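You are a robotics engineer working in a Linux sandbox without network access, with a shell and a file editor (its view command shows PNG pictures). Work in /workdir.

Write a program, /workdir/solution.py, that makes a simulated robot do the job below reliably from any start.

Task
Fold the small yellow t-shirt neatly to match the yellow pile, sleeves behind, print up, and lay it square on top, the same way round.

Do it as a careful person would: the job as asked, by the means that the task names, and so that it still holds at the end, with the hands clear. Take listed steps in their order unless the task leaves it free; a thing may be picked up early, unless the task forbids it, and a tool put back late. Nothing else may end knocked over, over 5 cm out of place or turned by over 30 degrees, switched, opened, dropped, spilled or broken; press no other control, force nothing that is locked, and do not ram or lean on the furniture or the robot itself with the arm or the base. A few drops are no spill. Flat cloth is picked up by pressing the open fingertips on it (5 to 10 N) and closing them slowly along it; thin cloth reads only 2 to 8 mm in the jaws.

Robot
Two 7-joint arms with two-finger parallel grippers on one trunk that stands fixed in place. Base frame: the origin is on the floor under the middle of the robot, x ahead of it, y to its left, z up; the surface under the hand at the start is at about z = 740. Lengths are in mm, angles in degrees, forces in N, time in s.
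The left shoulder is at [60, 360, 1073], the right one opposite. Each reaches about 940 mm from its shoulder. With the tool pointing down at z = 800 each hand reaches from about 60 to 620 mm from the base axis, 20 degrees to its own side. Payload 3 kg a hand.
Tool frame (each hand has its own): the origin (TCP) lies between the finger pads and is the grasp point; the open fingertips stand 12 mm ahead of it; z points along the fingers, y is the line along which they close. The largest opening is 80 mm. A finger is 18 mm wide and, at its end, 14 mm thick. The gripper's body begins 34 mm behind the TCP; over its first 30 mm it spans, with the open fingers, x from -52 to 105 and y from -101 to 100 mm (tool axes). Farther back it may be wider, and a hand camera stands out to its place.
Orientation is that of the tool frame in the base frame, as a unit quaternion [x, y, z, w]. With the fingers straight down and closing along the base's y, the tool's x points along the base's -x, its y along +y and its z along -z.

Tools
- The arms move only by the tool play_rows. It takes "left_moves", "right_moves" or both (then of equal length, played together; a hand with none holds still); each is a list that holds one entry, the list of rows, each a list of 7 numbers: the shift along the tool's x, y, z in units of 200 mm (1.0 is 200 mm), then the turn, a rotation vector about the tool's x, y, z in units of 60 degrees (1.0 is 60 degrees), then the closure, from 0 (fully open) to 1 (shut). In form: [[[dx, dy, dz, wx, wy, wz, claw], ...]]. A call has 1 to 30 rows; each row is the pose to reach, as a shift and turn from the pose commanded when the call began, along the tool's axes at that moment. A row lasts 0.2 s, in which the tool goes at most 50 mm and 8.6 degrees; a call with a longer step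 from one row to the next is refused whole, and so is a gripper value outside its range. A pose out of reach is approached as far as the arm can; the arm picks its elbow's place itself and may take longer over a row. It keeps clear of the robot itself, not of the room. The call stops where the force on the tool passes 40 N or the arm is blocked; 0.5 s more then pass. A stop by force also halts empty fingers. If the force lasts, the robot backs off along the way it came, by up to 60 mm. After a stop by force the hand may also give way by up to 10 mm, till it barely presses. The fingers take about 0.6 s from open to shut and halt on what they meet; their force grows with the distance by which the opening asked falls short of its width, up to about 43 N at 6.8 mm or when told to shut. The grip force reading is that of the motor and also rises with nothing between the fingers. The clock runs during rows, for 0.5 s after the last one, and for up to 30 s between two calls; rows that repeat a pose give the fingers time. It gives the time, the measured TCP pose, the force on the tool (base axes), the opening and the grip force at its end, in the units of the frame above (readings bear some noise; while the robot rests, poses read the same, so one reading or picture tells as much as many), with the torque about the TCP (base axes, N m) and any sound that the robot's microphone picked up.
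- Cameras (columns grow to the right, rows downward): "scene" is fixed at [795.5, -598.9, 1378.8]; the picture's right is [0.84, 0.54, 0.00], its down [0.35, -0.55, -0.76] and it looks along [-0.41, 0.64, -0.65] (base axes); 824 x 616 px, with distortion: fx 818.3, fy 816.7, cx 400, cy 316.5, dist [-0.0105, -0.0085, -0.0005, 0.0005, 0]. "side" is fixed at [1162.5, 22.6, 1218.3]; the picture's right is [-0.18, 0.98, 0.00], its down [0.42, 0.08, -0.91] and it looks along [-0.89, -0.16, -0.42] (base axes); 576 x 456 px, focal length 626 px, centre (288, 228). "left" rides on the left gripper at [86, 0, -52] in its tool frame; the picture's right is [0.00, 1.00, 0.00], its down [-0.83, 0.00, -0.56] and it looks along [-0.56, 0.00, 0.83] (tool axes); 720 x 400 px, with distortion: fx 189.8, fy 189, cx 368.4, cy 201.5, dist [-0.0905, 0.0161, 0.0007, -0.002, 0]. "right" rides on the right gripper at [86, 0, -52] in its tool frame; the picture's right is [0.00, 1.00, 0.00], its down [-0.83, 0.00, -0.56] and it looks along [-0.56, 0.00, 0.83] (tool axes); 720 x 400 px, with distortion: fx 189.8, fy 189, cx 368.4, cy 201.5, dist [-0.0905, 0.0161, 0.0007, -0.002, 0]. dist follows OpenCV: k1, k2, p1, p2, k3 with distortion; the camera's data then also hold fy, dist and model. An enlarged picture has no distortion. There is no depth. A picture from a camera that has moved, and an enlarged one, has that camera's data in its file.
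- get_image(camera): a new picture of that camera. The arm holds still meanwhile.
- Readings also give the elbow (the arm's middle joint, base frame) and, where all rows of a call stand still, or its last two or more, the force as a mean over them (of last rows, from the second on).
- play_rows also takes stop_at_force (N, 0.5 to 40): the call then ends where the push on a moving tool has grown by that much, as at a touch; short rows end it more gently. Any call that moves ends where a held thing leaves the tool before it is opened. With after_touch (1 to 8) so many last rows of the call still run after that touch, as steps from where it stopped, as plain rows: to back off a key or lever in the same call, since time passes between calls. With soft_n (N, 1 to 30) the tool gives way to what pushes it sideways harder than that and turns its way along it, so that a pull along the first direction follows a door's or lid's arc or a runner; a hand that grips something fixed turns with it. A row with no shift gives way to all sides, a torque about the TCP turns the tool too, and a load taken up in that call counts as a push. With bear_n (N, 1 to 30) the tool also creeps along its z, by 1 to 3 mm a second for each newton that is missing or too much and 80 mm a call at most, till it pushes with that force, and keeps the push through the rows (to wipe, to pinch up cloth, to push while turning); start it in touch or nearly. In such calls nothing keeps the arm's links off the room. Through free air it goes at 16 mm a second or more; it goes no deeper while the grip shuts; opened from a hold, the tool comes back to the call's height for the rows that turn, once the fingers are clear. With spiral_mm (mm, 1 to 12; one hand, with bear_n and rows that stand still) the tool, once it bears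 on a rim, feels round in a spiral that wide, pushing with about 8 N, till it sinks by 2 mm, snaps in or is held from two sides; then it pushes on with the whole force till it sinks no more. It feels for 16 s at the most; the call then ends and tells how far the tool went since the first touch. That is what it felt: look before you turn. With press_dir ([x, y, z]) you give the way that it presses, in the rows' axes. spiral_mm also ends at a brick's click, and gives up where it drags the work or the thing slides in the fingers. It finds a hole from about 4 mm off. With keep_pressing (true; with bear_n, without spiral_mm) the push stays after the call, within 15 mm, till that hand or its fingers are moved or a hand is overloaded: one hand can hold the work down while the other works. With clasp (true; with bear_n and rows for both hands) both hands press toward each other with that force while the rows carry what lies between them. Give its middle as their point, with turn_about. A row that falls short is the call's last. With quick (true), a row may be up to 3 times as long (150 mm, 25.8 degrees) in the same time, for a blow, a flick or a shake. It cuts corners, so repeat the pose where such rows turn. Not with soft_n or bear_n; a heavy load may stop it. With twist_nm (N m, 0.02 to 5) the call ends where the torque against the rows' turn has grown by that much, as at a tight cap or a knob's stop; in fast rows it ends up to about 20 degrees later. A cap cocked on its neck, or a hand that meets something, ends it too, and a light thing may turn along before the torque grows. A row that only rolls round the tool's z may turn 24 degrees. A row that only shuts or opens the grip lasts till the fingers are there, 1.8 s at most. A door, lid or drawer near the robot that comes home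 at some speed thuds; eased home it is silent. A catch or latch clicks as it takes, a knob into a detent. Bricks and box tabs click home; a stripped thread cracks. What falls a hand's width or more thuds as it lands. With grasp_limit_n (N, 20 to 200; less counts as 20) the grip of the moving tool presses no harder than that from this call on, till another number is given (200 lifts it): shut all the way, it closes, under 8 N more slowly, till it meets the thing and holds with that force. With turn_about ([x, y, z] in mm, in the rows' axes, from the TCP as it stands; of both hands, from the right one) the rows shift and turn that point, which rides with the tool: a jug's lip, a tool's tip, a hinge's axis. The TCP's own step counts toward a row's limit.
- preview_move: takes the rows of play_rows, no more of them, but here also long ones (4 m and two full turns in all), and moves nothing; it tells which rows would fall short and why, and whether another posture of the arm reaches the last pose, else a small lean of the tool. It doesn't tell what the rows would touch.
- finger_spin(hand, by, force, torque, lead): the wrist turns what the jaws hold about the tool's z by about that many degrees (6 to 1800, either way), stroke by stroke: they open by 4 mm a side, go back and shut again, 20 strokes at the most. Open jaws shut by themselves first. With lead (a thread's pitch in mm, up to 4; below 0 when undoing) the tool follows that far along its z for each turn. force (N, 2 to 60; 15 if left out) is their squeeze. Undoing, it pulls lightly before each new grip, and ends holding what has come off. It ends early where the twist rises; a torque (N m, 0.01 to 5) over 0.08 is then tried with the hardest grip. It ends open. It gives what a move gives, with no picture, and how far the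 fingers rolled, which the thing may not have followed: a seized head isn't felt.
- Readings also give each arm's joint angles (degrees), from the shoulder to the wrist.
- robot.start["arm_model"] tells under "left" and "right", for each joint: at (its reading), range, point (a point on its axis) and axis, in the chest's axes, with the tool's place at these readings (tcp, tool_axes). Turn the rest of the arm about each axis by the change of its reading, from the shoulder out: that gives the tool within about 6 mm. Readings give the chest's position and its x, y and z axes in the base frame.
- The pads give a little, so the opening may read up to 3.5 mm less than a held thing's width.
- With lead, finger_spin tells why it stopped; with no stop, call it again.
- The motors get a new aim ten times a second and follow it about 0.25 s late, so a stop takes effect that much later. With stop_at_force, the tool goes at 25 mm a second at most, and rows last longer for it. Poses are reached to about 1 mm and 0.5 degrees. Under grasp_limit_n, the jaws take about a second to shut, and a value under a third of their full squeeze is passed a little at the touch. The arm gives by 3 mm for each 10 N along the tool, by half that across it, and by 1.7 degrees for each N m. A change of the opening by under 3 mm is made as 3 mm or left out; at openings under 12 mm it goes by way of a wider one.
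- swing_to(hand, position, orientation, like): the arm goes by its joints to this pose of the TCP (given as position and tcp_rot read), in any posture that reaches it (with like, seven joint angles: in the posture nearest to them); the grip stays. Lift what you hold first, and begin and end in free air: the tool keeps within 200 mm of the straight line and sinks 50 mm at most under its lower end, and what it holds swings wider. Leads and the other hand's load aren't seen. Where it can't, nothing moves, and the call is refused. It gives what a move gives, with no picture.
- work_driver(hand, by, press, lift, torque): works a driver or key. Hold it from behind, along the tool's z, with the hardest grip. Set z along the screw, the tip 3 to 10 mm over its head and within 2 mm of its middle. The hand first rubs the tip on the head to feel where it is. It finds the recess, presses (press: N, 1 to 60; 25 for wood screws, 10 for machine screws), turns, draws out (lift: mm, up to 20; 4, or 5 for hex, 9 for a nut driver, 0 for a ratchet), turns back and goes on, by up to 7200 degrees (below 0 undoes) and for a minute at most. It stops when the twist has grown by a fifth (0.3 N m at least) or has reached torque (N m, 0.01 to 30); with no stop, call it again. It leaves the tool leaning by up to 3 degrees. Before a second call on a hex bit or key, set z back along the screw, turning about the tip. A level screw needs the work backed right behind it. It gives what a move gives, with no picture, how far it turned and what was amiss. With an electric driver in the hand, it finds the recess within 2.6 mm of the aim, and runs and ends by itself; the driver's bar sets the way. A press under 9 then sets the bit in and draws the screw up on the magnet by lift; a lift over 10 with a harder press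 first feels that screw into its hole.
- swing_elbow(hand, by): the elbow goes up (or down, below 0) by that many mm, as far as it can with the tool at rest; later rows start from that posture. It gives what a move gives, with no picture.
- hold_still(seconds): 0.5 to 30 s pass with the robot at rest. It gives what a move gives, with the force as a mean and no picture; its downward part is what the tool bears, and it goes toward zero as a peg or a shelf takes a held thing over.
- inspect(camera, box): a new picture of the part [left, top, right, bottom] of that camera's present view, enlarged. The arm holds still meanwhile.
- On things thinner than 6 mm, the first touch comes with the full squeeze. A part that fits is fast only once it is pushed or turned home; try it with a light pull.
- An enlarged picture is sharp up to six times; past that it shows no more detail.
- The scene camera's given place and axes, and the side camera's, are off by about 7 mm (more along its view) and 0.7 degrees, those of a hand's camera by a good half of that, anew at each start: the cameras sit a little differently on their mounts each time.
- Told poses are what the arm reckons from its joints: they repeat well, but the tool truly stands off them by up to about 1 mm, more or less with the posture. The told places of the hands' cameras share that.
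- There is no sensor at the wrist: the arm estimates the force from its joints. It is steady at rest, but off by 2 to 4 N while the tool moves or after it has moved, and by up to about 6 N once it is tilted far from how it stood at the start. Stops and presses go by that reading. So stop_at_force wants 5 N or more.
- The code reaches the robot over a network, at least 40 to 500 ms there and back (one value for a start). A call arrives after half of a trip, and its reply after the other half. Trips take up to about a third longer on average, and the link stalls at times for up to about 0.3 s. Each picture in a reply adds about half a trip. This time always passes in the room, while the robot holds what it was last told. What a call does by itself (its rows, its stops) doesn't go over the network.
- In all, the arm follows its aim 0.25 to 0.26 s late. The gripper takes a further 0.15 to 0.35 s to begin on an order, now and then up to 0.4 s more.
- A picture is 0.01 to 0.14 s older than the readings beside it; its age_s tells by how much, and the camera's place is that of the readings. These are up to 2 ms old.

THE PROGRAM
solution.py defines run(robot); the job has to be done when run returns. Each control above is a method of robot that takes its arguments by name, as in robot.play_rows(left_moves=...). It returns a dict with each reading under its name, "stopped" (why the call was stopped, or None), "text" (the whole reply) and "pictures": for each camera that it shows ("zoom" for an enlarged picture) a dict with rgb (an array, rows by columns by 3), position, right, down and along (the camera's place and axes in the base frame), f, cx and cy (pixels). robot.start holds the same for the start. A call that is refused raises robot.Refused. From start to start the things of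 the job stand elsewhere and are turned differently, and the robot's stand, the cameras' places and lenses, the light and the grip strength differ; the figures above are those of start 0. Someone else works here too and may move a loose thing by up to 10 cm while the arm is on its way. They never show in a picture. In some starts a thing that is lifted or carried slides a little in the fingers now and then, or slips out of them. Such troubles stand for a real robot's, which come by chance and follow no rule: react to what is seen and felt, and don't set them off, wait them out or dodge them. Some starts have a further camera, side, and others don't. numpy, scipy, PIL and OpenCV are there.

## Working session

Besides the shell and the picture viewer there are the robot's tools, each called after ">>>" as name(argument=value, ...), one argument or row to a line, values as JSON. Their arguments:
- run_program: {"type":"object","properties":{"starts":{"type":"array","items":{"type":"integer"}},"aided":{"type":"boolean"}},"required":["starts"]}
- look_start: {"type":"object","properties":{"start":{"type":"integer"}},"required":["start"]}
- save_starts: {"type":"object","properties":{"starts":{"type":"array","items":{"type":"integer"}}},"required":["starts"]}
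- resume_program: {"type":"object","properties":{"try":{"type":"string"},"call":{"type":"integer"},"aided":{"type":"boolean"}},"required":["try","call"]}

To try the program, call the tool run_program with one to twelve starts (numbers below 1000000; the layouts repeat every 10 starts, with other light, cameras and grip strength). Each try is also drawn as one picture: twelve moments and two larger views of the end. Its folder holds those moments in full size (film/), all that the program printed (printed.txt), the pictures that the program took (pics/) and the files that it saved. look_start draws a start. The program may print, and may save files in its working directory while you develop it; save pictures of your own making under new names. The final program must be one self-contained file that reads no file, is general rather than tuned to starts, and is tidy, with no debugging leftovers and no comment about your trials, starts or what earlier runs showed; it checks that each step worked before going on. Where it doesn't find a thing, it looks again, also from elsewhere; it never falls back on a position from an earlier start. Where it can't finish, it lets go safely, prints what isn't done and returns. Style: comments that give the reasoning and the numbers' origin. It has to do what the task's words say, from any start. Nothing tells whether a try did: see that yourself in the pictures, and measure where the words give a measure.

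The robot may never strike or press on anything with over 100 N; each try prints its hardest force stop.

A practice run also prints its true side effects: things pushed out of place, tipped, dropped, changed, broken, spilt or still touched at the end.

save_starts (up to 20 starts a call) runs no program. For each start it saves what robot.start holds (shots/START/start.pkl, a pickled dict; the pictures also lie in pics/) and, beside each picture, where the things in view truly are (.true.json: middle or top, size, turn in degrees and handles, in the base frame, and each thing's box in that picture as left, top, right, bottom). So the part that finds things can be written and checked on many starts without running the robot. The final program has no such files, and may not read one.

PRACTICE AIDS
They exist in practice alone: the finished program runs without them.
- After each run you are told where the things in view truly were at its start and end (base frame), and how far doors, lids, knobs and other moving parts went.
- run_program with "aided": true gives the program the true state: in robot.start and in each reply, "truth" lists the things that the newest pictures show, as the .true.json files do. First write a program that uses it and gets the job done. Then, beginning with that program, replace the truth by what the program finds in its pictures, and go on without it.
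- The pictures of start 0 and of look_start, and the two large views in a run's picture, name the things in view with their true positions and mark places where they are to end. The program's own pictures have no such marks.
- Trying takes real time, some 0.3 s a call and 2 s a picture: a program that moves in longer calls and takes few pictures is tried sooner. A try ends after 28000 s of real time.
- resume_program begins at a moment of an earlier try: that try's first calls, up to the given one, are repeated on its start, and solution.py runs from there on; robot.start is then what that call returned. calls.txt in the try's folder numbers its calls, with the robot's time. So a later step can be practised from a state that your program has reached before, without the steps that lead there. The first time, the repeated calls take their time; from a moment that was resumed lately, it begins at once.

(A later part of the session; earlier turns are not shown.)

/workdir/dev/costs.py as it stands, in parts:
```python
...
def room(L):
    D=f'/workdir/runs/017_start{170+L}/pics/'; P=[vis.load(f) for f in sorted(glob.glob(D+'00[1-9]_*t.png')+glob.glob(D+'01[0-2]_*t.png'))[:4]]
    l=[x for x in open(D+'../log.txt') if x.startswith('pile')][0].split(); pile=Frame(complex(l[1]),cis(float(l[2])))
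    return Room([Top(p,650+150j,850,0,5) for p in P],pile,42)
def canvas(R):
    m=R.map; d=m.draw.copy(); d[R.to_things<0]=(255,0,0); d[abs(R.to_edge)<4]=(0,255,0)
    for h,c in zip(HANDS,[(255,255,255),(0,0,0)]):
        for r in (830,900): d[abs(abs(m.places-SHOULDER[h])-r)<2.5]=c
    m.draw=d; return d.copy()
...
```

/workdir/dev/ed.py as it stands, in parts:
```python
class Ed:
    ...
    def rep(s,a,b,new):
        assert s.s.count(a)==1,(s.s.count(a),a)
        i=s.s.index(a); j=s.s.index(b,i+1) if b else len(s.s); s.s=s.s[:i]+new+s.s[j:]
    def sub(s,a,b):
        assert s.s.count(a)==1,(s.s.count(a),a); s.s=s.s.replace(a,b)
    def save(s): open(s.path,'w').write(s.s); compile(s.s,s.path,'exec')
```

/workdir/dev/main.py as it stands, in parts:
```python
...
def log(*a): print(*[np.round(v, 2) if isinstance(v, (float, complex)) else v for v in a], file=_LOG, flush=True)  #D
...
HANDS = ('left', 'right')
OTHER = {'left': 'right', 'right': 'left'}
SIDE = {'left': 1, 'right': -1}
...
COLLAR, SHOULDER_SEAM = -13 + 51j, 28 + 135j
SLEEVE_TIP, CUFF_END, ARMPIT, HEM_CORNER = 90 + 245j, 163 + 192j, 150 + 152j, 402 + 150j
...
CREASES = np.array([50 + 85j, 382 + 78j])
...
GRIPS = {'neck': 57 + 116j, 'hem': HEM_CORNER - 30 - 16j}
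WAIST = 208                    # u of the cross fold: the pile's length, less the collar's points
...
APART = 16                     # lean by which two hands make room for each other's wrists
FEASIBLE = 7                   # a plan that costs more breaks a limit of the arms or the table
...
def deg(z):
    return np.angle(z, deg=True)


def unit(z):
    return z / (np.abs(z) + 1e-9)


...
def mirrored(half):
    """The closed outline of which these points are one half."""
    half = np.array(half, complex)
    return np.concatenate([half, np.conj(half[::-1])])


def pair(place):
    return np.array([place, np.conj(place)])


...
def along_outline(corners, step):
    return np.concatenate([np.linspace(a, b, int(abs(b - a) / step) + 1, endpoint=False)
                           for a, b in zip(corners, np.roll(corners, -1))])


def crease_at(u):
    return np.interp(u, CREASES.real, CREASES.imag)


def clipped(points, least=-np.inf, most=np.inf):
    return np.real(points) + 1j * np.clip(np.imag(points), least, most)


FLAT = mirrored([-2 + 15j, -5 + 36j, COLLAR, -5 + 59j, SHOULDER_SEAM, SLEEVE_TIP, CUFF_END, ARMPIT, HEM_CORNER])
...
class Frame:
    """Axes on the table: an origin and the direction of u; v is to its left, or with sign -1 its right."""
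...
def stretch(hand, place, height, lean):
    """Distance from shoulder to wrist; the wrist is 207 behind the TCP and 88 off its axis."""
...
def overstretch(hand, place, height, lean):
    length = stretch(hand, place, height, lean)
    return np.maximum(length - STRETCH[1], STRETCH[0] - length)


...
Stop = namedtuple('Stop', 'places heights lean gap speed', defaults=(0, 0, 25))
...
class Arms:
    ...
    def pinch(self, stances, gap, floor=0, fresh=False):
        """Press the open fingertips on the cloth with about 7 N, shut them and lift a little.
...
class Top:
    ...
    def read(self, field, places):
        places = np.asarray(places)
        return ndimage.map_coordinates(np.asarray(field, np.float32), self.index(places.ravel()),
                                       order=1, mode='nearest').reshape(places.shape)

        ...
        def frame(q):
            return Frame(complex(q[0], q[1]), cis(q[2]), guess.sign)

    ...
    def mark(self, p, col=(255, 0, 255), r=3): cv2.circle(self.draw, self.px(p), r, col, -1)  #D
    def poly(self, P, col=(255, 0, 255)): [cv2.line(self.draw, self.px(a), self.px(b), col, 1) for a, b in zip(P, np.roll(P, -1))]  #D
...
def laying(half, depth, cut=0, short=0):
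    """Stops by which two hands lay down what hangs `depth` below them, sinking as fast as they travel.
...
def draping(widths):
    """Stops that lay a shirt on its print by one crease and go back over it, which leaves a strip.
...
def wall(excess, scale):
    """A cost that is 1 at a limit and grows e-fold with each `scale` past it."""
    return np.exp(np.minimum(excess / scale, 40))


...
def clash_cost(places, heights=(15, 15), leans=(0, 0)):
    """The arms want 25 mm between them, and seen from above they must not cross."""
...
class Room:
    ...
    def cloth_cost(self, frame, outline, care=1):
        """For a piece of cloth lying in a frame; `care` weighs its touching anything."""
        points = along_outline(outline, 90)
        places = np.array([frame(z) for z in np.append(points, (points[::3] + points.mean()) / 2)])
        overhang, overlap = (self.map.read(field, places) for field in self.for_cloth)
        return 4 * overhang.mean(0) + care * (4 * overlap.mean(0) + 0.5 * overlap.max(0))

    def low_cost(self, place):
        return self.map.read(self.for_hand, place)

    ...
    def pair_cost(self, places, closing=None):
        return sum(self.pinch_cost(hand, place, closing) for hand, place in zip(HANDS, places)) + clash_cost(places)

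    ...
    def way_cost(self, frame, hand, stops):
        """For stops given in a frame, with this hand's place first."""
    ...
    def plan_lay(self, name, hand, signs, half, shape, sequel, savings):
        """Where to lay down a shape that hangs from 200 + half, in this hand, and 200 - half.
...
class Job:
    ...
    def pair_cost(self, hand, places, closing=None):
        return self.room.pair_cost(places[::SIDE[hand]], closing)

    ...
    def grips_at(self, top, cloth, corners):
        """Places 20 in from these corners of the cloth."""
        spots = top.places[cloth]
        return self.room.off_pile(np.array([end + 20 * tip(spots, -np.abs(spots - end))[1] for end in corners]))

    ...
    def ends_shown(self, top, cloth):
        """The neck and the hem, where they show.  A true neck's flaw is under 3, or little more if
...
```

```bash
cd /workdir; cp dev/main.py dev/main_v6a.py; cat dev/ed.py; cat dev/costs.py; cat dev/mockall.sh; wc -l dev/mock.py; sed -n 1,200p dev/mock.py
```

```text
class Ed:
    def __init__(s,path='/workdir/dev/main.py'): s.path=path; s.s=open(path).read()
    def rep(s,a,b,new):
        assert s.s.count(a)==1,(s.s.count(a),a)
        i=s.s.index(a); j=s.s.index(b,i+1) if b else len(s.s); s.s=s.s[:i]+new+s.s[j:]
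    def sub(s,a,b):
        assert s.s.count(a)==1,(s.s.count(a),a); s.s=s.s.replace(a,b)
    def save(s): open(s.path,'w').write(s.s); compile(s.s,s.path,'exec')
import sys,os,glob; sys.path.insert(0,'/workdir/dev'); os.chdir('/workdir/w')
import numpy as np, cv2, vis, main as M
from main import *
def room(L):
    D=f'/workdir/runs/017_start{170+L}/pics/'; P=[vis.load(f) for f in sorted(glob.glob(D+'00[1-9]_*t.png')+glob.glob(D+'01[0-2]_*t.png'))[:4]]
    l=[x for x in open(D+'../log.txt') if x.startswith('pile')][0].split(); pile=Frame(complex(l[1]),cis(float(l[2])))
    return Room([Top(p,650+150j,850,0,5) for p in P],pile,42)
def canvas(R):
    m=R.map; d=m.draw.copy(); d[R.to_things<0]=(255,0,0); d[abs(R.to_edge)<4]=(0,255,0)
    for h,c in zip(HANDS,[(255,255,255),(0,0,0)]):
        for r in (830,900): d[abs(abs(m.places-SHOULDER[h])-r)<2.5]=c
    m.draw=d; return d.copy()
if __name__=='__main__':
  out=[]
  for L in map(int,sys.argv[1:]):
    R=room(L); base=canvas(R); m=R.map
    def show(t): im=cv2.resize(m.draw[100:275,80:260,::-1],None,fx=2.2,fy=2.2); cv2.putText(im,t,(3,16),0,.6,(0,0,255),2); out.append(im); m.draw=base.copy()
    for hand in HANDS:
      for sign in (1,-1):
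        d=R.plan_drape(hand,sign); F=d.frame
        m.poly(F(mirrored([-13+82j,402+82j])-165j),(0,255,255)); m.mark(F(-165j),(0,255,255))
        mid=-2j*crease_at(WAIST)
        print(L,hand,sign,'%.1f'%d.cost,[round(float(R.way_cost(F,hand,[s])),1) for s in d.stops],'cloth %.1f waist %.1f'%(R.cloth_cost(F,mid+mirrored([-10+90j,400+85j]),4),R.waist_cost([F(WAIST+mid)+s*62j*F.axis for s in (-1,1)])))
        for s,c in zip(d.stops[0:3:2]+d.stops[-1:],[(255,0,0),(0,0,255),(255,0,255)]): [m.mark(z,c,2) for z in F(s.places)]
        show('%d %s %d %.1f'%(L,hand,sign,d.cost))
  cv2.imwrite('m.png',np.vstack([np.hstack(out[i:i+4]) for i in range(0,len(out),4)]))
for s in "$@"; do for fc in "0 1" "1 -1" "1 0"; do
python3 dev/mock.py $s $fc 2>&1 | tail -2 | tr '\n' ' ' | sed 's/The shirt lies folded on the pile./OK/' | cut -c1-150; echo -n " [$fc] "; grep -E "^(lay|waist|MISHAP|REDO)|REACH|room -" w/mock$s/log.txt | awk '/^lay/{printf "%s %s %s %s v%s s%s; ", $2,$3,substr($4,1,1),$7,$10,$12; next} {printf "%s; ", $0}' | cut -c1-330; done; done
93 dev/mock.py
"""Kinematic dry run: real survey pictures, drawn shirts."""
import sys, os, time; sys.path.insert(0,'/workdir/dev')
S=int(sys.argv[1]); FACE=int(sys.argv[2]); CASE=int(sys.argv[3])
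os.makedirs(f'/workdir/w/mock{S}',exist_ok=True); os.chdir(f'/workdir/w/mock{S}'); os.system('rm -f *.jpg')
import numpy as np, cv2, pickle, vis
import main as M
from main import cis, deg, unit
from scipy.spatial.transform import Rotation as Rot
D=f'/workdir/runs/014_start{110+S%10}/pics/'; import glob; SV=sorted(f for f in glob.glob(D+'00[1-9]_*t.png'))[:4]; K=[0]
class Robot:
    class Refused(Exception): pass
    def __init__(s):
        s.start=pickle.load(open(f'/workdir/shots/{S%10}/start.pkl','rb')); s.r={k:v for k,v in s.start.items() if k!='pictures'}; s.start=dict(s.r)
        s.polys=[]; s.real=True; s.tr=[]
    def play_rows(s,quick=False,**kw):
        r=dict(s.r); P={}
        for k,(rows,) in kw.items():
            h=k[:-6]; R=Rot.from_quat(r[h+'_tcp_rot']); p=np.array(r[h+'_position']); rows=np.array(rows); assert len(rows)<=30
            a=np.vstack([np.zeros(7),rows]); assert np.linalg.norm(np.diff(a[:,:3],axis=0),axis=1).max()*200<=50.01*(3 if quick else 1),(h,np.linalg.norm(np.diff(a[:,:3],axis=0),axis=1)*200)
            W=Rot.from_rotvec(a[:,3:6]*60,degrees=True); assert np.degrees((W[:-1].inv()*W[1:]).magnitude()).max()<8.6
            P[h]=(p+R.apply(rows[:,:3]*200),(R*W[1:]).as_matrix()[:,:,2])
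            r[h+'_position']=list(P[h][0][-1]); r[h+'_tcp_rot']=list((R*W[-1]).as_quat()); r[h+'_width']=max(5,80*(1-rows[-1,6])); r[h+'_wrist_force']=[0,0,7]
        for h in M.HANDS:
            if h not in P: P[h]=(np.tile(r[h+'_position'],(len(rows),1)),np.tile(Rot.from_quat(r[h+'_tcp_rot']).as_matrix()[:,2],(len(rows),1)))
        Z={}
        for h,(p,z) in P.items():
            lean=unit(z[:,0]+1j*z[:,1])*np.degrees(np.arccos(np.clip(-z[:,2],-1,1))); o=M.overstretch(h,p[:,0]+1j*p[:,1],p[:,2]-740,lean)
            if o.max()>10: M.log('   !!REACH',h,o.max(),p[o.argmax()])
            f=p-207*z; Z[h]=f[:,0]+1j*f[:,1]
        for h in M.HANDS: w=P[h][0][-1]-207*P[h][1][-1]; e=(complex(*w[:2])+M.SHOULDER[h])/2; r[h+'_elbow']=[e.real,e.imag,1380]
        r['t']+=.2*len(rows)+.7; s.r=r; return r
    def swing_elbow(s,hand,by): return s.r
    def swing_to(s,hand,position,orientation,like):
        r=dict(s.r); r[hand+'_position']=position; r[hand+'_tcp_rot']=orientation; r['t']+=3.5; s.r=r; return r
    def get_image(s,camera): K[0]+=1; return dict(pictures={camera:vis.load(SV[(K[0]-1)%4])})
    def inspect(s,camera,box):
        if s.real: return dict(pictures=dict(zoom=vis.load(D+s.real_name)))
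        R=Rot.from_quat(s.r[camera+'_tcp_rot']).as_matrix(); A=R@M.CAMERA_AXES.T
        p=dict(position=np.array(s.r[camera+'_position'])+R@M.CAMERA_AT,right=A[:,0],down=A[:,1],along=A[:,2],f=300,cx=500,cy=400)
        im=np.full((800,1000,3),(125,138,142),np.uint8)
        for k_,(P,col) in enumerate(s.polys+PILE): cv2.fillPoly(im,[vis.project(p,np.column_stack([P.real,P.imag,np.full(len(P),744 if k_<len(s.polys) else 772)])).round().astype(np.int32)],col)
        p['rgb']=im; return dict(pictures=dict(zoom=p))
rb=Robot(); Y=(200,175,50); RED=(220,90,50); BANDP=M.mirrored([108+50j,136+50j]); DRAW=[]
def wrap(cls,name,pre=None,post=None):
    f=getattr(cls,name)
    def g(self,*a,**k):
        if pre: pre(self,*a,**k)
        t=time.time(); r=f(self,*a,**k)
        if post: post(self,r,*a,**k)
        if time.time()-t>.4 and cls is M.Room: M.log('   cpu',name,time.time()-t)
        return r
    setattr(cls,name,g)
def real(name):
    def f(self,*a,**k): rb.real=True; rb.real_name=name
    return f
PILE=[]
def fake(self,*a,**k):
    rb.real=False
    if self.room: PILE[:]=[(self.room.pile(M.FOLDED),Y)]
import glob; ZN,ZH=[os.path.basename(f) for f in sorted(glob.glob(D+'*zoom.png'))[:2]]; wrap(M.Job,'find_pile',real(ZN),fake); wrap(M.Job,'take_heap',real(ZH),fake)
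n=[0]
def trail(self,r,hand,start):
    end,way=r; n[0]+=1; L=240 if n[0]<2 else 435; rb.polys=[(end-way*np.array([0,L/2+70j,L,L/2-70j]),Y)]; DRAW.append((rb.polys[0][0],(255,255,255)))
wrap(M.Room,'plan_trail',None,trail)
st={}
def follow(self,plan,*more): st['plan']=plan
wrap(M.Job,'follow',follow)
def diag(self,r,length):
    st.pop('face',0); F=st['plan'].frame; a,b=M.SLEEVE_TIP,np.conj(M.HEM_CORNER); z=(M.along_outline(M.FLAT,5)-(a+b)/2)/unit(b-a)*.95
    # the collar half is at negative imag; CASE mirrors along the line
    case=CASE*(-1)**st.setdefault('k',0); st['k']+=1
    f=lambda q:F(200+case*q.real+1j*q.imag)
    if CASE==0:
        z=(M.along_outline(M.FLAT,5)-90)*-1j; rb.polys=[(F(200+z[z.imag<0]),Y)]; DRAW.append((rb.polys[0][0],(0,0,255))); return
    rb.polys=[(f(z[z.imag<0]),Y),(f(np.conj(z[z.imag>0])),Y)]+[(f((BANDP-(a+b)/2)/unit(b-a)*.95),RED)]*FACE; DRAW.append((rb.polys[0][0],(0,0,255)))
wrap(M.Job,'lay_by_ends',None,diag)
def flat(self,r,*a):
    if not r: return
    P=st['plan']; end=self.laid_by; g=M.GRIPS[end].real; h=lambda z:P.frame(200+1j*(z-g if end=='hem' else g-z))
    st['face']=st.get('face',FACE)!=(P.frame.sign<0); S=M.FLAT if end=='hem' else np.maximum(M.FLAT.real,45)+1j*M.FLAT.imag
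    rb.polys=[(h(S),Y)]+[(h(BANDP),RED)]*st['face']; DRAW.append((rb.polys[0][0],(0,255,0) if end=='hem' else (255,0,0)))
wrap(M.Job,'flatten',None,flat)
def page(self,F,*a):
    if not F: return
    rb.polys=[(F(M.mirrored([-10+86j,402+78j])),Y),(F(BANDP),RED)]; DRAW.append((rb.polys[0][0],(0,255,255)))
wrap(M.Job,'drape',None,page); wrap(M.Room,'plan_lay')
M.Job.check_stack=lambda self:0
if __name__!='__main__': raise SystemExit
J=[]; wrap(M.Job,'let_go',lambda self: J.append(self))
t=time.time(); M.run(rb); print(S,'cpu %.1f robot %.0f'%(time.time()-t,rb.r['t']))
m=J[0].room.map
for P,c in DRAW: m.poly(P,c)
cv2.imwrite('/workdir/w/plan_%d_%d_%d.png'%(S,FACE,CASE),cv2.resize(m.draw[100:275,60:260,::-1],None,fx=2,fy=2)); cv2.imwrite('plan.png',cv2.resize(m.draw[80:290,30:300,::-1],None,fx=2,fy=2))
```

```bash
cd /workdir; cat > /tmp/e.py <<'EOF'
from ed import Ed
e=Ed()
e.sub("from collections import namedtuple\n","from collections import namedtuple\nfrom functools import lru_cache\n")
e.rep("def laying(half","def draping(",'''def laying(half, depth, cut=0, short=0):
    """Stops by which two hands lay down what hangs `depth` below them, sinking as fast as they travel.

    They end at 200 + half and 200 - half, having come along v.  Beginning late by `cut` crumples
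    that much of the far end, and ending early by `short` that much of the near end.
    """
    grips, way = 200 + np.array([half, -half]), depth + 30 - cut
    stops = [Stop(grips - 1j * way, np.full(2, depth + 60), speed=48)]
    for remaining, height, speed in ((way, min(depth + 10, way), 25), (max(70, short), max(65, short), 34),
                                     (short, min(65, 28 + short / 2), 25)):
        lean = -1j * np.interp(remaining, [0, 140], [20, 0])
        stops.append(Stop(grips - 1j * remaining, np.full(2, height), lean, 0, speed))
    return stops


''')
e.rep("        self.for_cloth = [","        # Fingers reach 45",'''        self.for_cloth = [np.logaddexp(0, depth) for depth in
                          ((5 - self.to_edge) / 12, (15 - to_pile) / 10, (20 - self.to_things) / 12)]
''')
e.rep("    def cloth_cost(","    def low_cost",'''    def cloth_cost(self, frame, outline, care=1):
        """For a piece of cloth lying in a frame; `care` weighs its lying on the pile."""
        points = along_outline(outline, 90)
        places = np.array([frame(z) for z in np.append(points, (points[::3] + points.mean()) / 2)])
        overhang, on_pile, on_things = (self.map.read(field, places) for field in self.for_cloth)
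        overlap = care * on_pile + 2.5 * on_things
        return 4 * overhang.mean(0) + 4 * overlap.mean(0) + 0.5 * overlap.max(0)

''')
e.rep("    def waist_cost(","    def way_cost",'''    def waist_leans(self, places):
        """Two hands close together lean apart with their cameras outward, 105 from the fingers.

        A camera is 50 above the fingertips, so that over the pile its hand has to stand upright.
        """
        upright, leans = np.degrees((47 - self.pile_height) / 105), []
        for hand, place in zip(HANDS, places):
            inward = -SIDE[hand] * unit(places[0] - places[1])
            leans.append(inward * np.interp(self.map.read(self.to_pile, place - 105 * inward), [15, 45], [upright, APART]))
        return leans

    def waist_cost(self, places):
        leans = self.waist_leans(places)
        return clash_cost(places, leans=leans) + sum(
            wall(overstretch(hand, place, 15, lean) + 8, 12) + self.low_cost(place) for hand, place, lean in zip(HANDS, places, leans))

''')
e.rep("    def plan_lay(","# ---------------------------------------------------------------------------- the job",'''    def plan_lay(self, name, hand, signs, half, shape, care, sequel, savings):
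        """Where to lay down a shape that hangs from 200 + half, in this hand, and 200 - half.

        `sequel` gives the cost of what comes next from the frame in which it will lie.  Where the
        arms can't reach far enough, one of the savings (cut, short) shortens their way.
        """
        depth, plans = -shape.imag.min(), []
        for cut, short in savings:
            penalty, stops = cut / 30 + short / 40, laying(half, depth, cut, short)
            if plans and min(plan.cost for plan in plans) < penalty + 2:
                break

            def cost(frame):
                return (penalty + self.cloth_cost(frame, clipped(shape, cut - depth, 30 - short), care)
                        + self.way_cost(frame, hand, [stops[0], stops[-1]]) + sequel(frame))
            plans += [self.plan(name, hand, sign, cost, stops) for sign in signs]
        log('  plans', name, hand, signs, [round(p.cost, 1) for p in plans])  #D
        return min(plans, key=lambda plan: plan.cost)

    def taking_cost(self, frame, hand, places, closing=None):
        """For pinching two places of a frame, the first of them with this hand."""
        return self.pair_cost([frame(z) for z in places[::SIDE[hand]]], closing)

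    def plan_ends(self, length):
        """Where to lay a shirt that hangs from its longest stretch.

        Its shoulders will lie aslant, one way or the other, or else its hem will lie at the far
        end.  To miss one of these costs no more than a new try.
        """
        def sequel(frame):
            return sum(np.minimum(np.minimum(*[self.taking_cost(frame, hand, places) for hand in HANDS]), 3 * FEASIBLE) / 2
                       for places in 200 + np.array([[180 - 110j, -255j], [-180 - 110j, -255j], [135 - 295j, -135 - 295j]]))
        half = 0.48 * min(length, 460)
        shape = 200 + np.array([-half, half, 145 - 310j, -145 - 310j])
        return self.plan_lay('ends', 'left', [1, -1], half, shape, 1, sequel, [(0, 0), (70, 0)])

    def going_on_by_hem(self, shirt, print_up):
        """The cost of taking a shirt that lies in this frame by its hem, and how much dearer than
        elsewhere it then is to lay it print up.
        """
        extra = {hand: self.plan_flat('hem', hand, not print_up).cost for hand in HANDS}
        return np.minimum(*[self.taking_cost(shirt, hand, pair(HEM_CORNER - 14 - 14j)) + extra[hand] - min(extra.values())
                            for hand in HANDS]) + 1.5 * (not print_up)

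    def going_on_by_crease(self, shirt):
        """Likewise for taking it by a crease and draping it."""
        extra = {(hand, sign): self.plan_drape(hand, -sign).cost for hand in HANDS for sign in (1, -1)}
        return np.min([self.taking_cost(shirt, hand, CREASES if sign > 0 else np.conj(CREASES), 1j * shirt.axis) + cost
                       for (hand, sign), cost in extra.items()], axis=0) - min(extra.values())

    @lru_cache
    def plan_flat(self, end, hand, turn_over, print_up=True):
        """Where to lay a shirt that hangs from one end, with this hand at +v."""
        way = 1j if end == 'hem' else -1j

        def sequel(frame):
            shirt = Frame(frame(200 - way * GRIPS[end].real), frame.way(way))
            if end == 'neck':
                return self.going_on_by_hem(shirt, print_up) + self.cloth_cost(shirt, mirrored([310 + 140j, HEM_CORNER]))
            # A sleeve or a side may lie on the pile, but neck, print and hem have to be seen.
            return self.going_on_by_crease(shirt) + self.cloth_cost(shirt, mirrored([COLLAR, 20 + 110j, 150 + 55j, 402 + 90j]))
        # The grip at +v comes to 200 + half at the neck and to 200 - half at the hem.
        return self.plan_lay(end, hand if end == 'neck' else OTHER[hand], [-1 if turn_over else 1], GRIPS[end].imag,
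                             200 + way * (FLAT - GRIPS[end].real), 0.25, sequel,
                             [(0, 0), (0, 70), (0, 140)] if end == 'neck' else [(0, 0), (25, 0)])

    @lru_cache
    def plan_drape(self, hand, sign):
        """Where to drape a shirt into a strip that the hands can then take across its middle."""
        stops, middle = draping(2 * CREASES.imag), -2j * crease_at(WAIST)

        def cost(frame):
            return (self.way_cost(frame, hand, [stops[0], stops[2], stops[-1]])
                    + self.cloth_cost(frame, middle + mirrored([-10 + 90j, 400 + 85j]), 4)
                    + self.waist_cost([frame(WAIST + middle) + side * 62j * frame.axis for side in (-1, 1)]))
        return self.plan('drape', hand, sign, cost, stops)

    def avoid_last_plan(self):
        self.failed_plans += [self.last_plan] * bool(self.last_plan)
        self.plan_flat.cache_clear()
        self.plan_drape.cache_clear()


''')
e.sub('''        if self.room and self.room.last_plan:
            self.room.failed_plans.append(self.room.last_plan)
''','''        if self.room:
            self.room.avoid_last_plan()
''')
e.sub('''        arms.pinch({hand: (place, deg(leftward / 1j) - 90 * SIDE[hand], -APART * SIDE[hand] * leftward)
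                    for hand, place in zip(HANDS, held)}, 50, 2, fresh=True)''','''        arms.pinch({hand: (place, deg(leftward / 1j) - 90 * SIDE[hand], lean)
                    for hand, place, lean in zip(HANDS, held, self.room.waist_leans(held))}, 50, 2, fresh=True)''')
e.sub('''        # The cameras look outward, where there is room for them.
''','')
e.rep('''        options = []
        for end, edge in self.ends_shown''','''        if not options:
            return False''','''        options = []
        for end, edge in self.ends_shown(top, cloth):
            places = self.grips_at(top, cloth, edge.places)
            faces = [True] if top.print_up(edge.frame, cloth) else self.unseen_print if end == 'hem' else [False]
            for hand, print_up in product(HANDS, faces):
                cost = self.pair_cost(hand, places)
                log('  end', end, np.round(places), 'flaw', edge.flaw, 'cost', cost, hand, 'print up', print_up)  #D
                for turn_over in (False, True) if end == 'neck' else (not print_up,):
                    if cost < 3 * FEASIBLE:
                        plan = self.room.plan_flat(end, hand, turn_over, print_up != turn_over)
                        merit = cost + plan.cost + turn_over / 2 + edge.flaw / 10 + (end == self.laid_by) + 2 * (end == 'neck')
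                        options += [(merit, end, hand, places, edge, plan, print_up != turn_over)] * (plan.cost < 4 * FEASIBLE)
''')
e.sub("_, end, hand, places, edge, plan = min(options","_, end, hand, places, edge, plan, print_up = min(options")
e.sub('''plan.frame.way(1j if end == 'hem' else -1j)
''','''plan.frame.way(1j if end == 'hem' else -1j)
        self.unseen_print = [print_up and end == 'neck']
''')
e.sub('''plan.frame(200 - 135j), 'ends', plan.frame.way(-1j), 0
''','''plan.frame(200 - 135j), 'ends', plan.frame.way(-1j), 0
        self.unseen_print = [True, False]
''')
e.sub('''        self.laid_by, self.hemward, self.setbacks = None, 0, 0
''','''        self.laid_by, self.hemward, self.setbacks = None, 0, 0
        # Whether the print may be up though it doesn't show, as when the top is folded over.
        self.unseen_print = [False]
''')
e.sub("from functools import lru_cache\n","from functools import lru_cache\nfrom itertools import product\n")
e.save()
EOF
PYTHONPATH=/workdir/dev python3 /tmp/e.py; python3 --version; python3 dev/costs.py 3 6 5
```

```text
Python 3.13.15
3 left 1 8.2 [0.1, 0.1, 1.2, 0.1, 0.1, 10.2, 1.1] cloth 3.4 waist 2.3
3 left -1 13.6 [0.1, 0.1, 0.1, 0.1, 0.1, 1.2, 5.2] cloth 7.3 waist 0.9
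3 right 1 13.7 [0.1, 0.0, 0.0, 0.0, 0.0, 4.6, 4.0] cloth 6.9 waist 2.7
3 right -1 55.9 [4.1, 2.2, 10.1, 0.3, 0.4, 1.4, 11.9] cloth 17.1 waist 12.7
6 left 1 16.3 [0.2, 0.1, 2.8, 0.1, 0.1, 3.1, 4.2] cloth 5.7 waist 3.3
6 left -1 9.5 [0.1, 0.1, 1.0, 0.3, 0.2, 1.5, 2.6] cloth 3.1 waist 2.7
6 right 1 4.6 [0.1, 0.1, 0.1, 0.1, 0.1, 0.6, 1.1] cloth 0.7 waist 2.7
6 right -1 19.5 [0.0, 0.0, 4.7, 0.0, 0.0, 0.5, 1.8] cloth 3.9 waist 9.1
5 left 1 1.6 [0.4, 0.2, 0.1, 0.1, 0.1, 0.3, 0.5] cloth 0.3 waist 0.3
5 left -1 1.7 [0.1, 0.1, 0.5, 0.2, 0.1, 0.1, 0.5] cloth 0.1 waist 0.4
5 right 1 1.6 [0.0, 0.0, 0.1, 0.0, 0.0, 0.1, 0.3] cloth 0.0 waist 1.2
5 right -1 5.1 [0.0, 0.0, 1.1, 0.0, 0.0, 0.3, 1.1] cloth 0.6 waist 2.2
```

View /workdir/w/m.png

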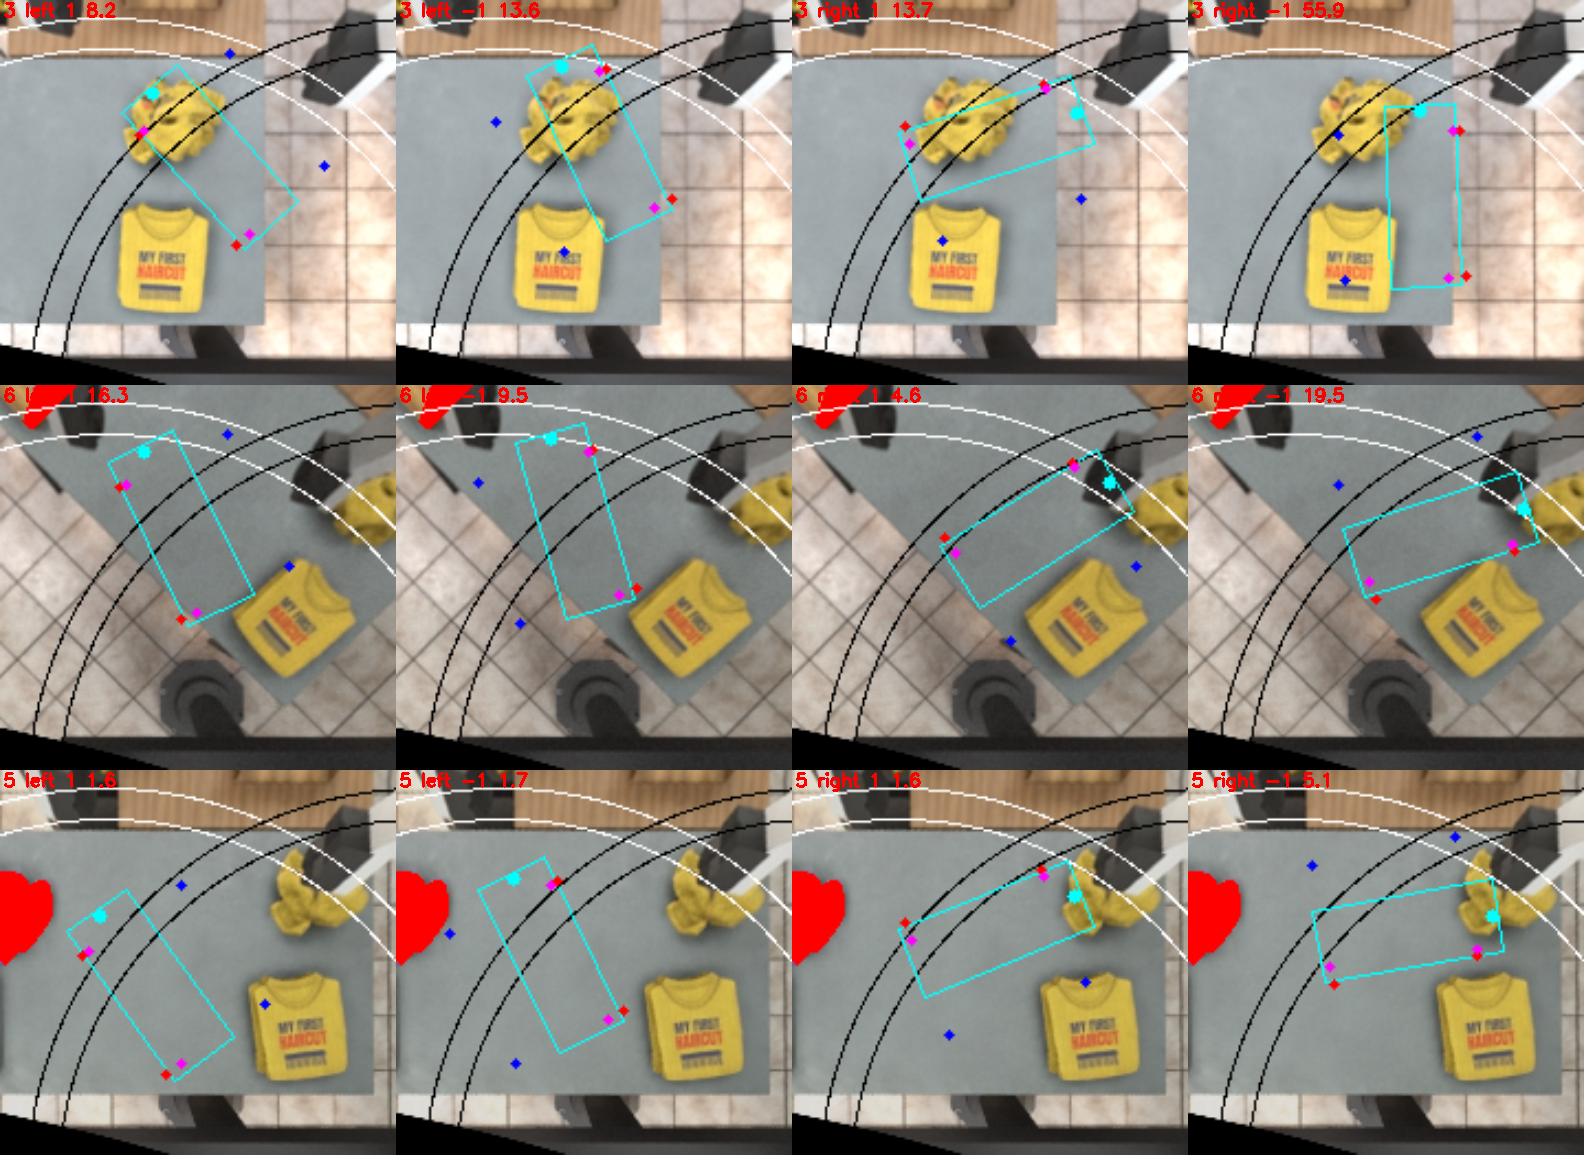

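```bash
cd /workdir; sed -i 's/st\[.face.\]=st.get(.face.,FACE)!=(P.frame.sign<0)/st["face"]=st.get("face",FACE)!=(P.frame.sign<0)/' dev/mock.py; (bash dev/mockall.sh 43 40 > w/a.txt 2>&1 &) ; bash dev/mockall.sh 46 42; sleep 20; cat w/a.txt
```

```text
Not done: the shirt is not folded and on the pile. 46 cpu 32.5 robot 394 
 [0 1] ends 8.11 l 1 v-340.0 s0.0; neck 5.4 r -1 v-375.0 s-140.0; hem 16.24 r 1 v-390.0 s0.0; hem 16.24 r 1 v-390.0 s0.0; hem 16.24 r 1 v-390.0 s0.0; hem 16.24 r 1 v-390.0 s0.0; ends 8.11 l 1 v-340.0 s0.0; neck 5.4 r -1 v-375.0 s-140.0; hem 16.24 r 1 v-390.0 s0.0; hem 16.24 r 1 v-390.0 s0.0; hem 16.24 r 1 v-390.0 s0.0; hem 16.24 r 1 v-
Not done: the shirt is not folded and on the pile. 46 cpu 40.6 robot 400 
 [1 -1] ends 8.11 l 1 v-340.0 s0.0; neck 20.09 r 1 v-375.0 s-140.0; ends 8.1 l 1 v-340.0 s0.0; neck 20.09 r 1 v-375.0 s-140.0; ends 8.1 l 1 v-340.0 s0.0; neck 20.09 r 1 v-375.0 s-140.0; ends 8.1 l 1 v-340.0 s0.0; neck 20.09 r 1 v-375.0 s-140.0; ends 8.1 l 1 v-340.0 s0.0; neck 20.09 r 1 v-375.0 s-140.0; ends 8.1 l 1 v-340.0 s0.0; neck 20
Not done: the shirt is not folded and on the pile. 46 cpu 34.0 robot 393 
 [1 0] ends 8.11 l 1 v-340.0 s0.0; hem 16.24 r 1 v-390.0 s0.0; hem 16.24 r 1 v-390.0 s0.0; hem 16.24 r 1 v-390.0 s0.0; hem 16.24 r 1 v-390.0 s0.0; hem 16.24 r 1 v-390.0 s0.0; ends 8.11 l 1 v-340.0 s0.0; hem 16.24 r 1 v-390.0 s0.0; hem 16.24 r 1 v-390.0 s0.0; hem 16.24 r 1 v-390.0 s0.0; hem 16.24 r 1 v-390.0 s0.0; hem 16.24 r 1 v-390.0 
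OK 42 cpu 20.5 robot 167 
 [0 1] ends 1.97 l -1 v-340.0 s0.0; neck 0.92 l -1 v-375.0 s0.0; hem 3.15 l 1 v-415.0 s0.0; drape 2.38 r 1 v-250.0 s-235.0; waist cost 1.69; 
OK 42 cpu 21.9 robot 174 
 [1 -1] ends 1.97 l -1 v-340.0 s0.0; neck 2.9 l 1 v-375.0 s0.0; hem 5.24 r 1 v-415.0 s0.0; drape 4.84 l 1 v-250.0 s-235.0; waist cost 0.97; 
OK 42 cpu 11.6 robot 143 
 [1 0] ends 1.97 l -1 v-340.0 s0.0; hem 3.15 l 1 v-415.0 s0.0; drape 2.38 r 1 v-250.0 s-235.0; waist cost 1.69; 
OK 43 cpu 18.5 robot 169 
 [0 1] ends 10.35 l 1 v-340.0 s0.0; neck 5.64 r -1 v-375.0 s0.0; hem 17.94 r 1 v-390.0 s0.0; drape 7.91 l 1 v-250.0 s-235.0; waist cost 2.46; 
Not done: the shirt is not folded and on the pile. 43 cpu 34.9 robot 424 
 [1 -1] ends 10.35 l 1 v-340.0 s0.0; neck 11.04 r 1 v-375.0 s-140.0; hem 22.89 l 1 v-415.0 s0.0; neck 11.04 r 1 v-375.0 s-140.0; hem 22.89 l 1 v-415.0 s0.0; neck 11.04 r 1 v-375.0 s-140.0; ends 10.35 l 1 v-340.0 s0.0; neck 11.04 r 1 v-375.0 s-140.0; hem 22.89 l 1 v-415.0 s0.0; neck 11.04 r 1 v-375.0 s-140.0; hem 22.89 l 1 v-415.0 s0.0; 
OK 43 cpu 10.7 robot 149 
 [1 0] ends 10.35 l 1 v-340.0 s0.0; hem 17.94 r 1 v-390.0 s0.0; drape 7.91 l 1 v-250.0 s-235.0; waist cost 2.46; 
OK 40 cpu 16.7 robot 165 
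 [0 1] ends 1.36 l -1 v-340.0 s0.0; neck 0.66 l -1 v-375.0 s0.0; hem 1.02 l 1 v-415.0 s0.0; drape 1.26 r -1 v-250.0 s-235.0; waist cost 0.67; 
OK 40 cpu 20.8 robot 175 
 [1 -1] ends 1.36 l -1 v-340.0 s0.0; neck 0.69 l 1 v-375.0 s0.0; hem 1.2 r 1 v-415.0 s0.0; drape 0.88 l 1 v-250.0 s-235.0; waist cost 0.33; 
OK 40 cpu 10.9 robot 144 
 [1 0] ends 1.36 l -1 v-340.0 s0.0; hem 1.02 l 1 v-415.0 s0.0; drape 1.26 r -1 v-250.0 s-235.0; waist cost 0.67; 
```

```bash
cd /workdir; cat > dev/costs2.py <<'EOF'
import sys; sys.path.insert(0,'/workdir/dev')
from costs import *
out=[]
for L in map(int,sys.argv[1:]):
    R=room(L); base=canvas(R); m=R.map
    def show(t): im=cv2.resize(m.draw[100:275,80:260,::-1],None,fx=2.2,fy=2.2); cv2.putText(im,t,(3,16),0,.6,(0,0,255),2); out.append(im); m.draw=base.copy()
    for end,hand,turn,up in [('hem','left',False,True),('hem','right',False,True),('neck','left',False,True),('neck','right',False,True)]:
        d=R.plan_flat(end,hand,turn,up); F=d.frame; way=1j if end=='hem' else -1j
        sh=Frame(F(200-way*GRIPS[end].real),F.way(way))
        m.poly(sh(FLAT),(0,255,255))
        print(L,end,hand,'%.1f'%d.cost,[round(float(R.way_cost(F,d.hand,[s])),1) for s in d.stops],'cloth %.1f'%R.cloth_cost(sh,FLAT,.25),'core %.1f'%R.cloth_cost(sh, mirrored([COLLAR, 20 + 110j, 150 + 55j, 402 + 90j])),'next %.1f'%(R.going_on_by_crease(sh) if end=='hem' else R.going_on_by_hem(sh,up)))
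        for s,c in zip([d.stops[0],d.stops[-1]],[(255,0,0),(255,0,255)]): [m.mark(z,c,2) for z in F(s.places)]
        show('%d %s %s %.1f'%(L,end,hand,d.cost))
cv2.imwrite('m.png',np.vstack([np.hstack(out[i:i+4]) for i in range(0,len(out),4)]))
EOF
python3 dev/costs2.py 3 6 5; grep CREASE w/mock46/log.txt | head -4
```

```text
3 hem left 19.7 [6.9, 13.8, 2.0, 0.5] cloth 2.6 core 1.6 next 7.2
3 hem right 25.6 [0.2, 0.2, 704.9, 8.5] cloth 2.0 core 7.7 next 7.3
3 neck left 6.0 [0.2, 0.2, 9.7, 3.2] cloth 1.8 core 0.3 next 0.7
3 neck right 12.1 [0.1, 0.1, 0.2, 0.6] cloth 13.5 core 9.8 next 7.0
6 hem left 16.3 [0.9, 1.1, 1.4, 1.0] cloth 3.8 core 8.8 next 1.4
6 hem right 28.9 [5.6, 2.6, 326.1, 12.4] cloth 3.1 core 6.7 next 0.2
6 neck left 5.4 [0.2, 0.2, 0.1, 0.9] cloth 3.3 core 11.9 next 0.5
6 neck right 17.4 [0.1, 0.1, 0.2, 0.4] cloth 0.7 core 0.3 next 13.2
5 hem left 0.8 [0.2, 0.2, 0.6, 0.3] cloth 0.2 core 0.0 next 0.2
5 hem right 1.9 [0.1, 0.1, 1.5, 0.8] cloth 0.1 core 0.0 next 0.9
5 neck left 0.5 [0.1, 0.1, 0.2, 0.2] cloth 0.0 core 0.0 next 0.1
5 neck right 1.7 [0.2, 0.2, 0.2, 0.2] cloth 0.0 core 0.0 next 1.3
CREASE 1 shift (-0.06-26.9j) flaws [0.1 0.1 0.1 0.  1.9 0.2] band 50.0
CREASE -1 shift (-0.46+25.83j) flaws [0.1 0.1 0.1 0.  1.8 0.2] band 50.0
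CREASE 1 shift (-0.06-26.9j) flaws [0.1 0.1 0.1 0.  1.9 0.2] band 50.0
CREASE -1 shift (-0.46+25.83j) flaws [0.1 0.1 0.1 0.  1.8 0.2] band 50.0
```

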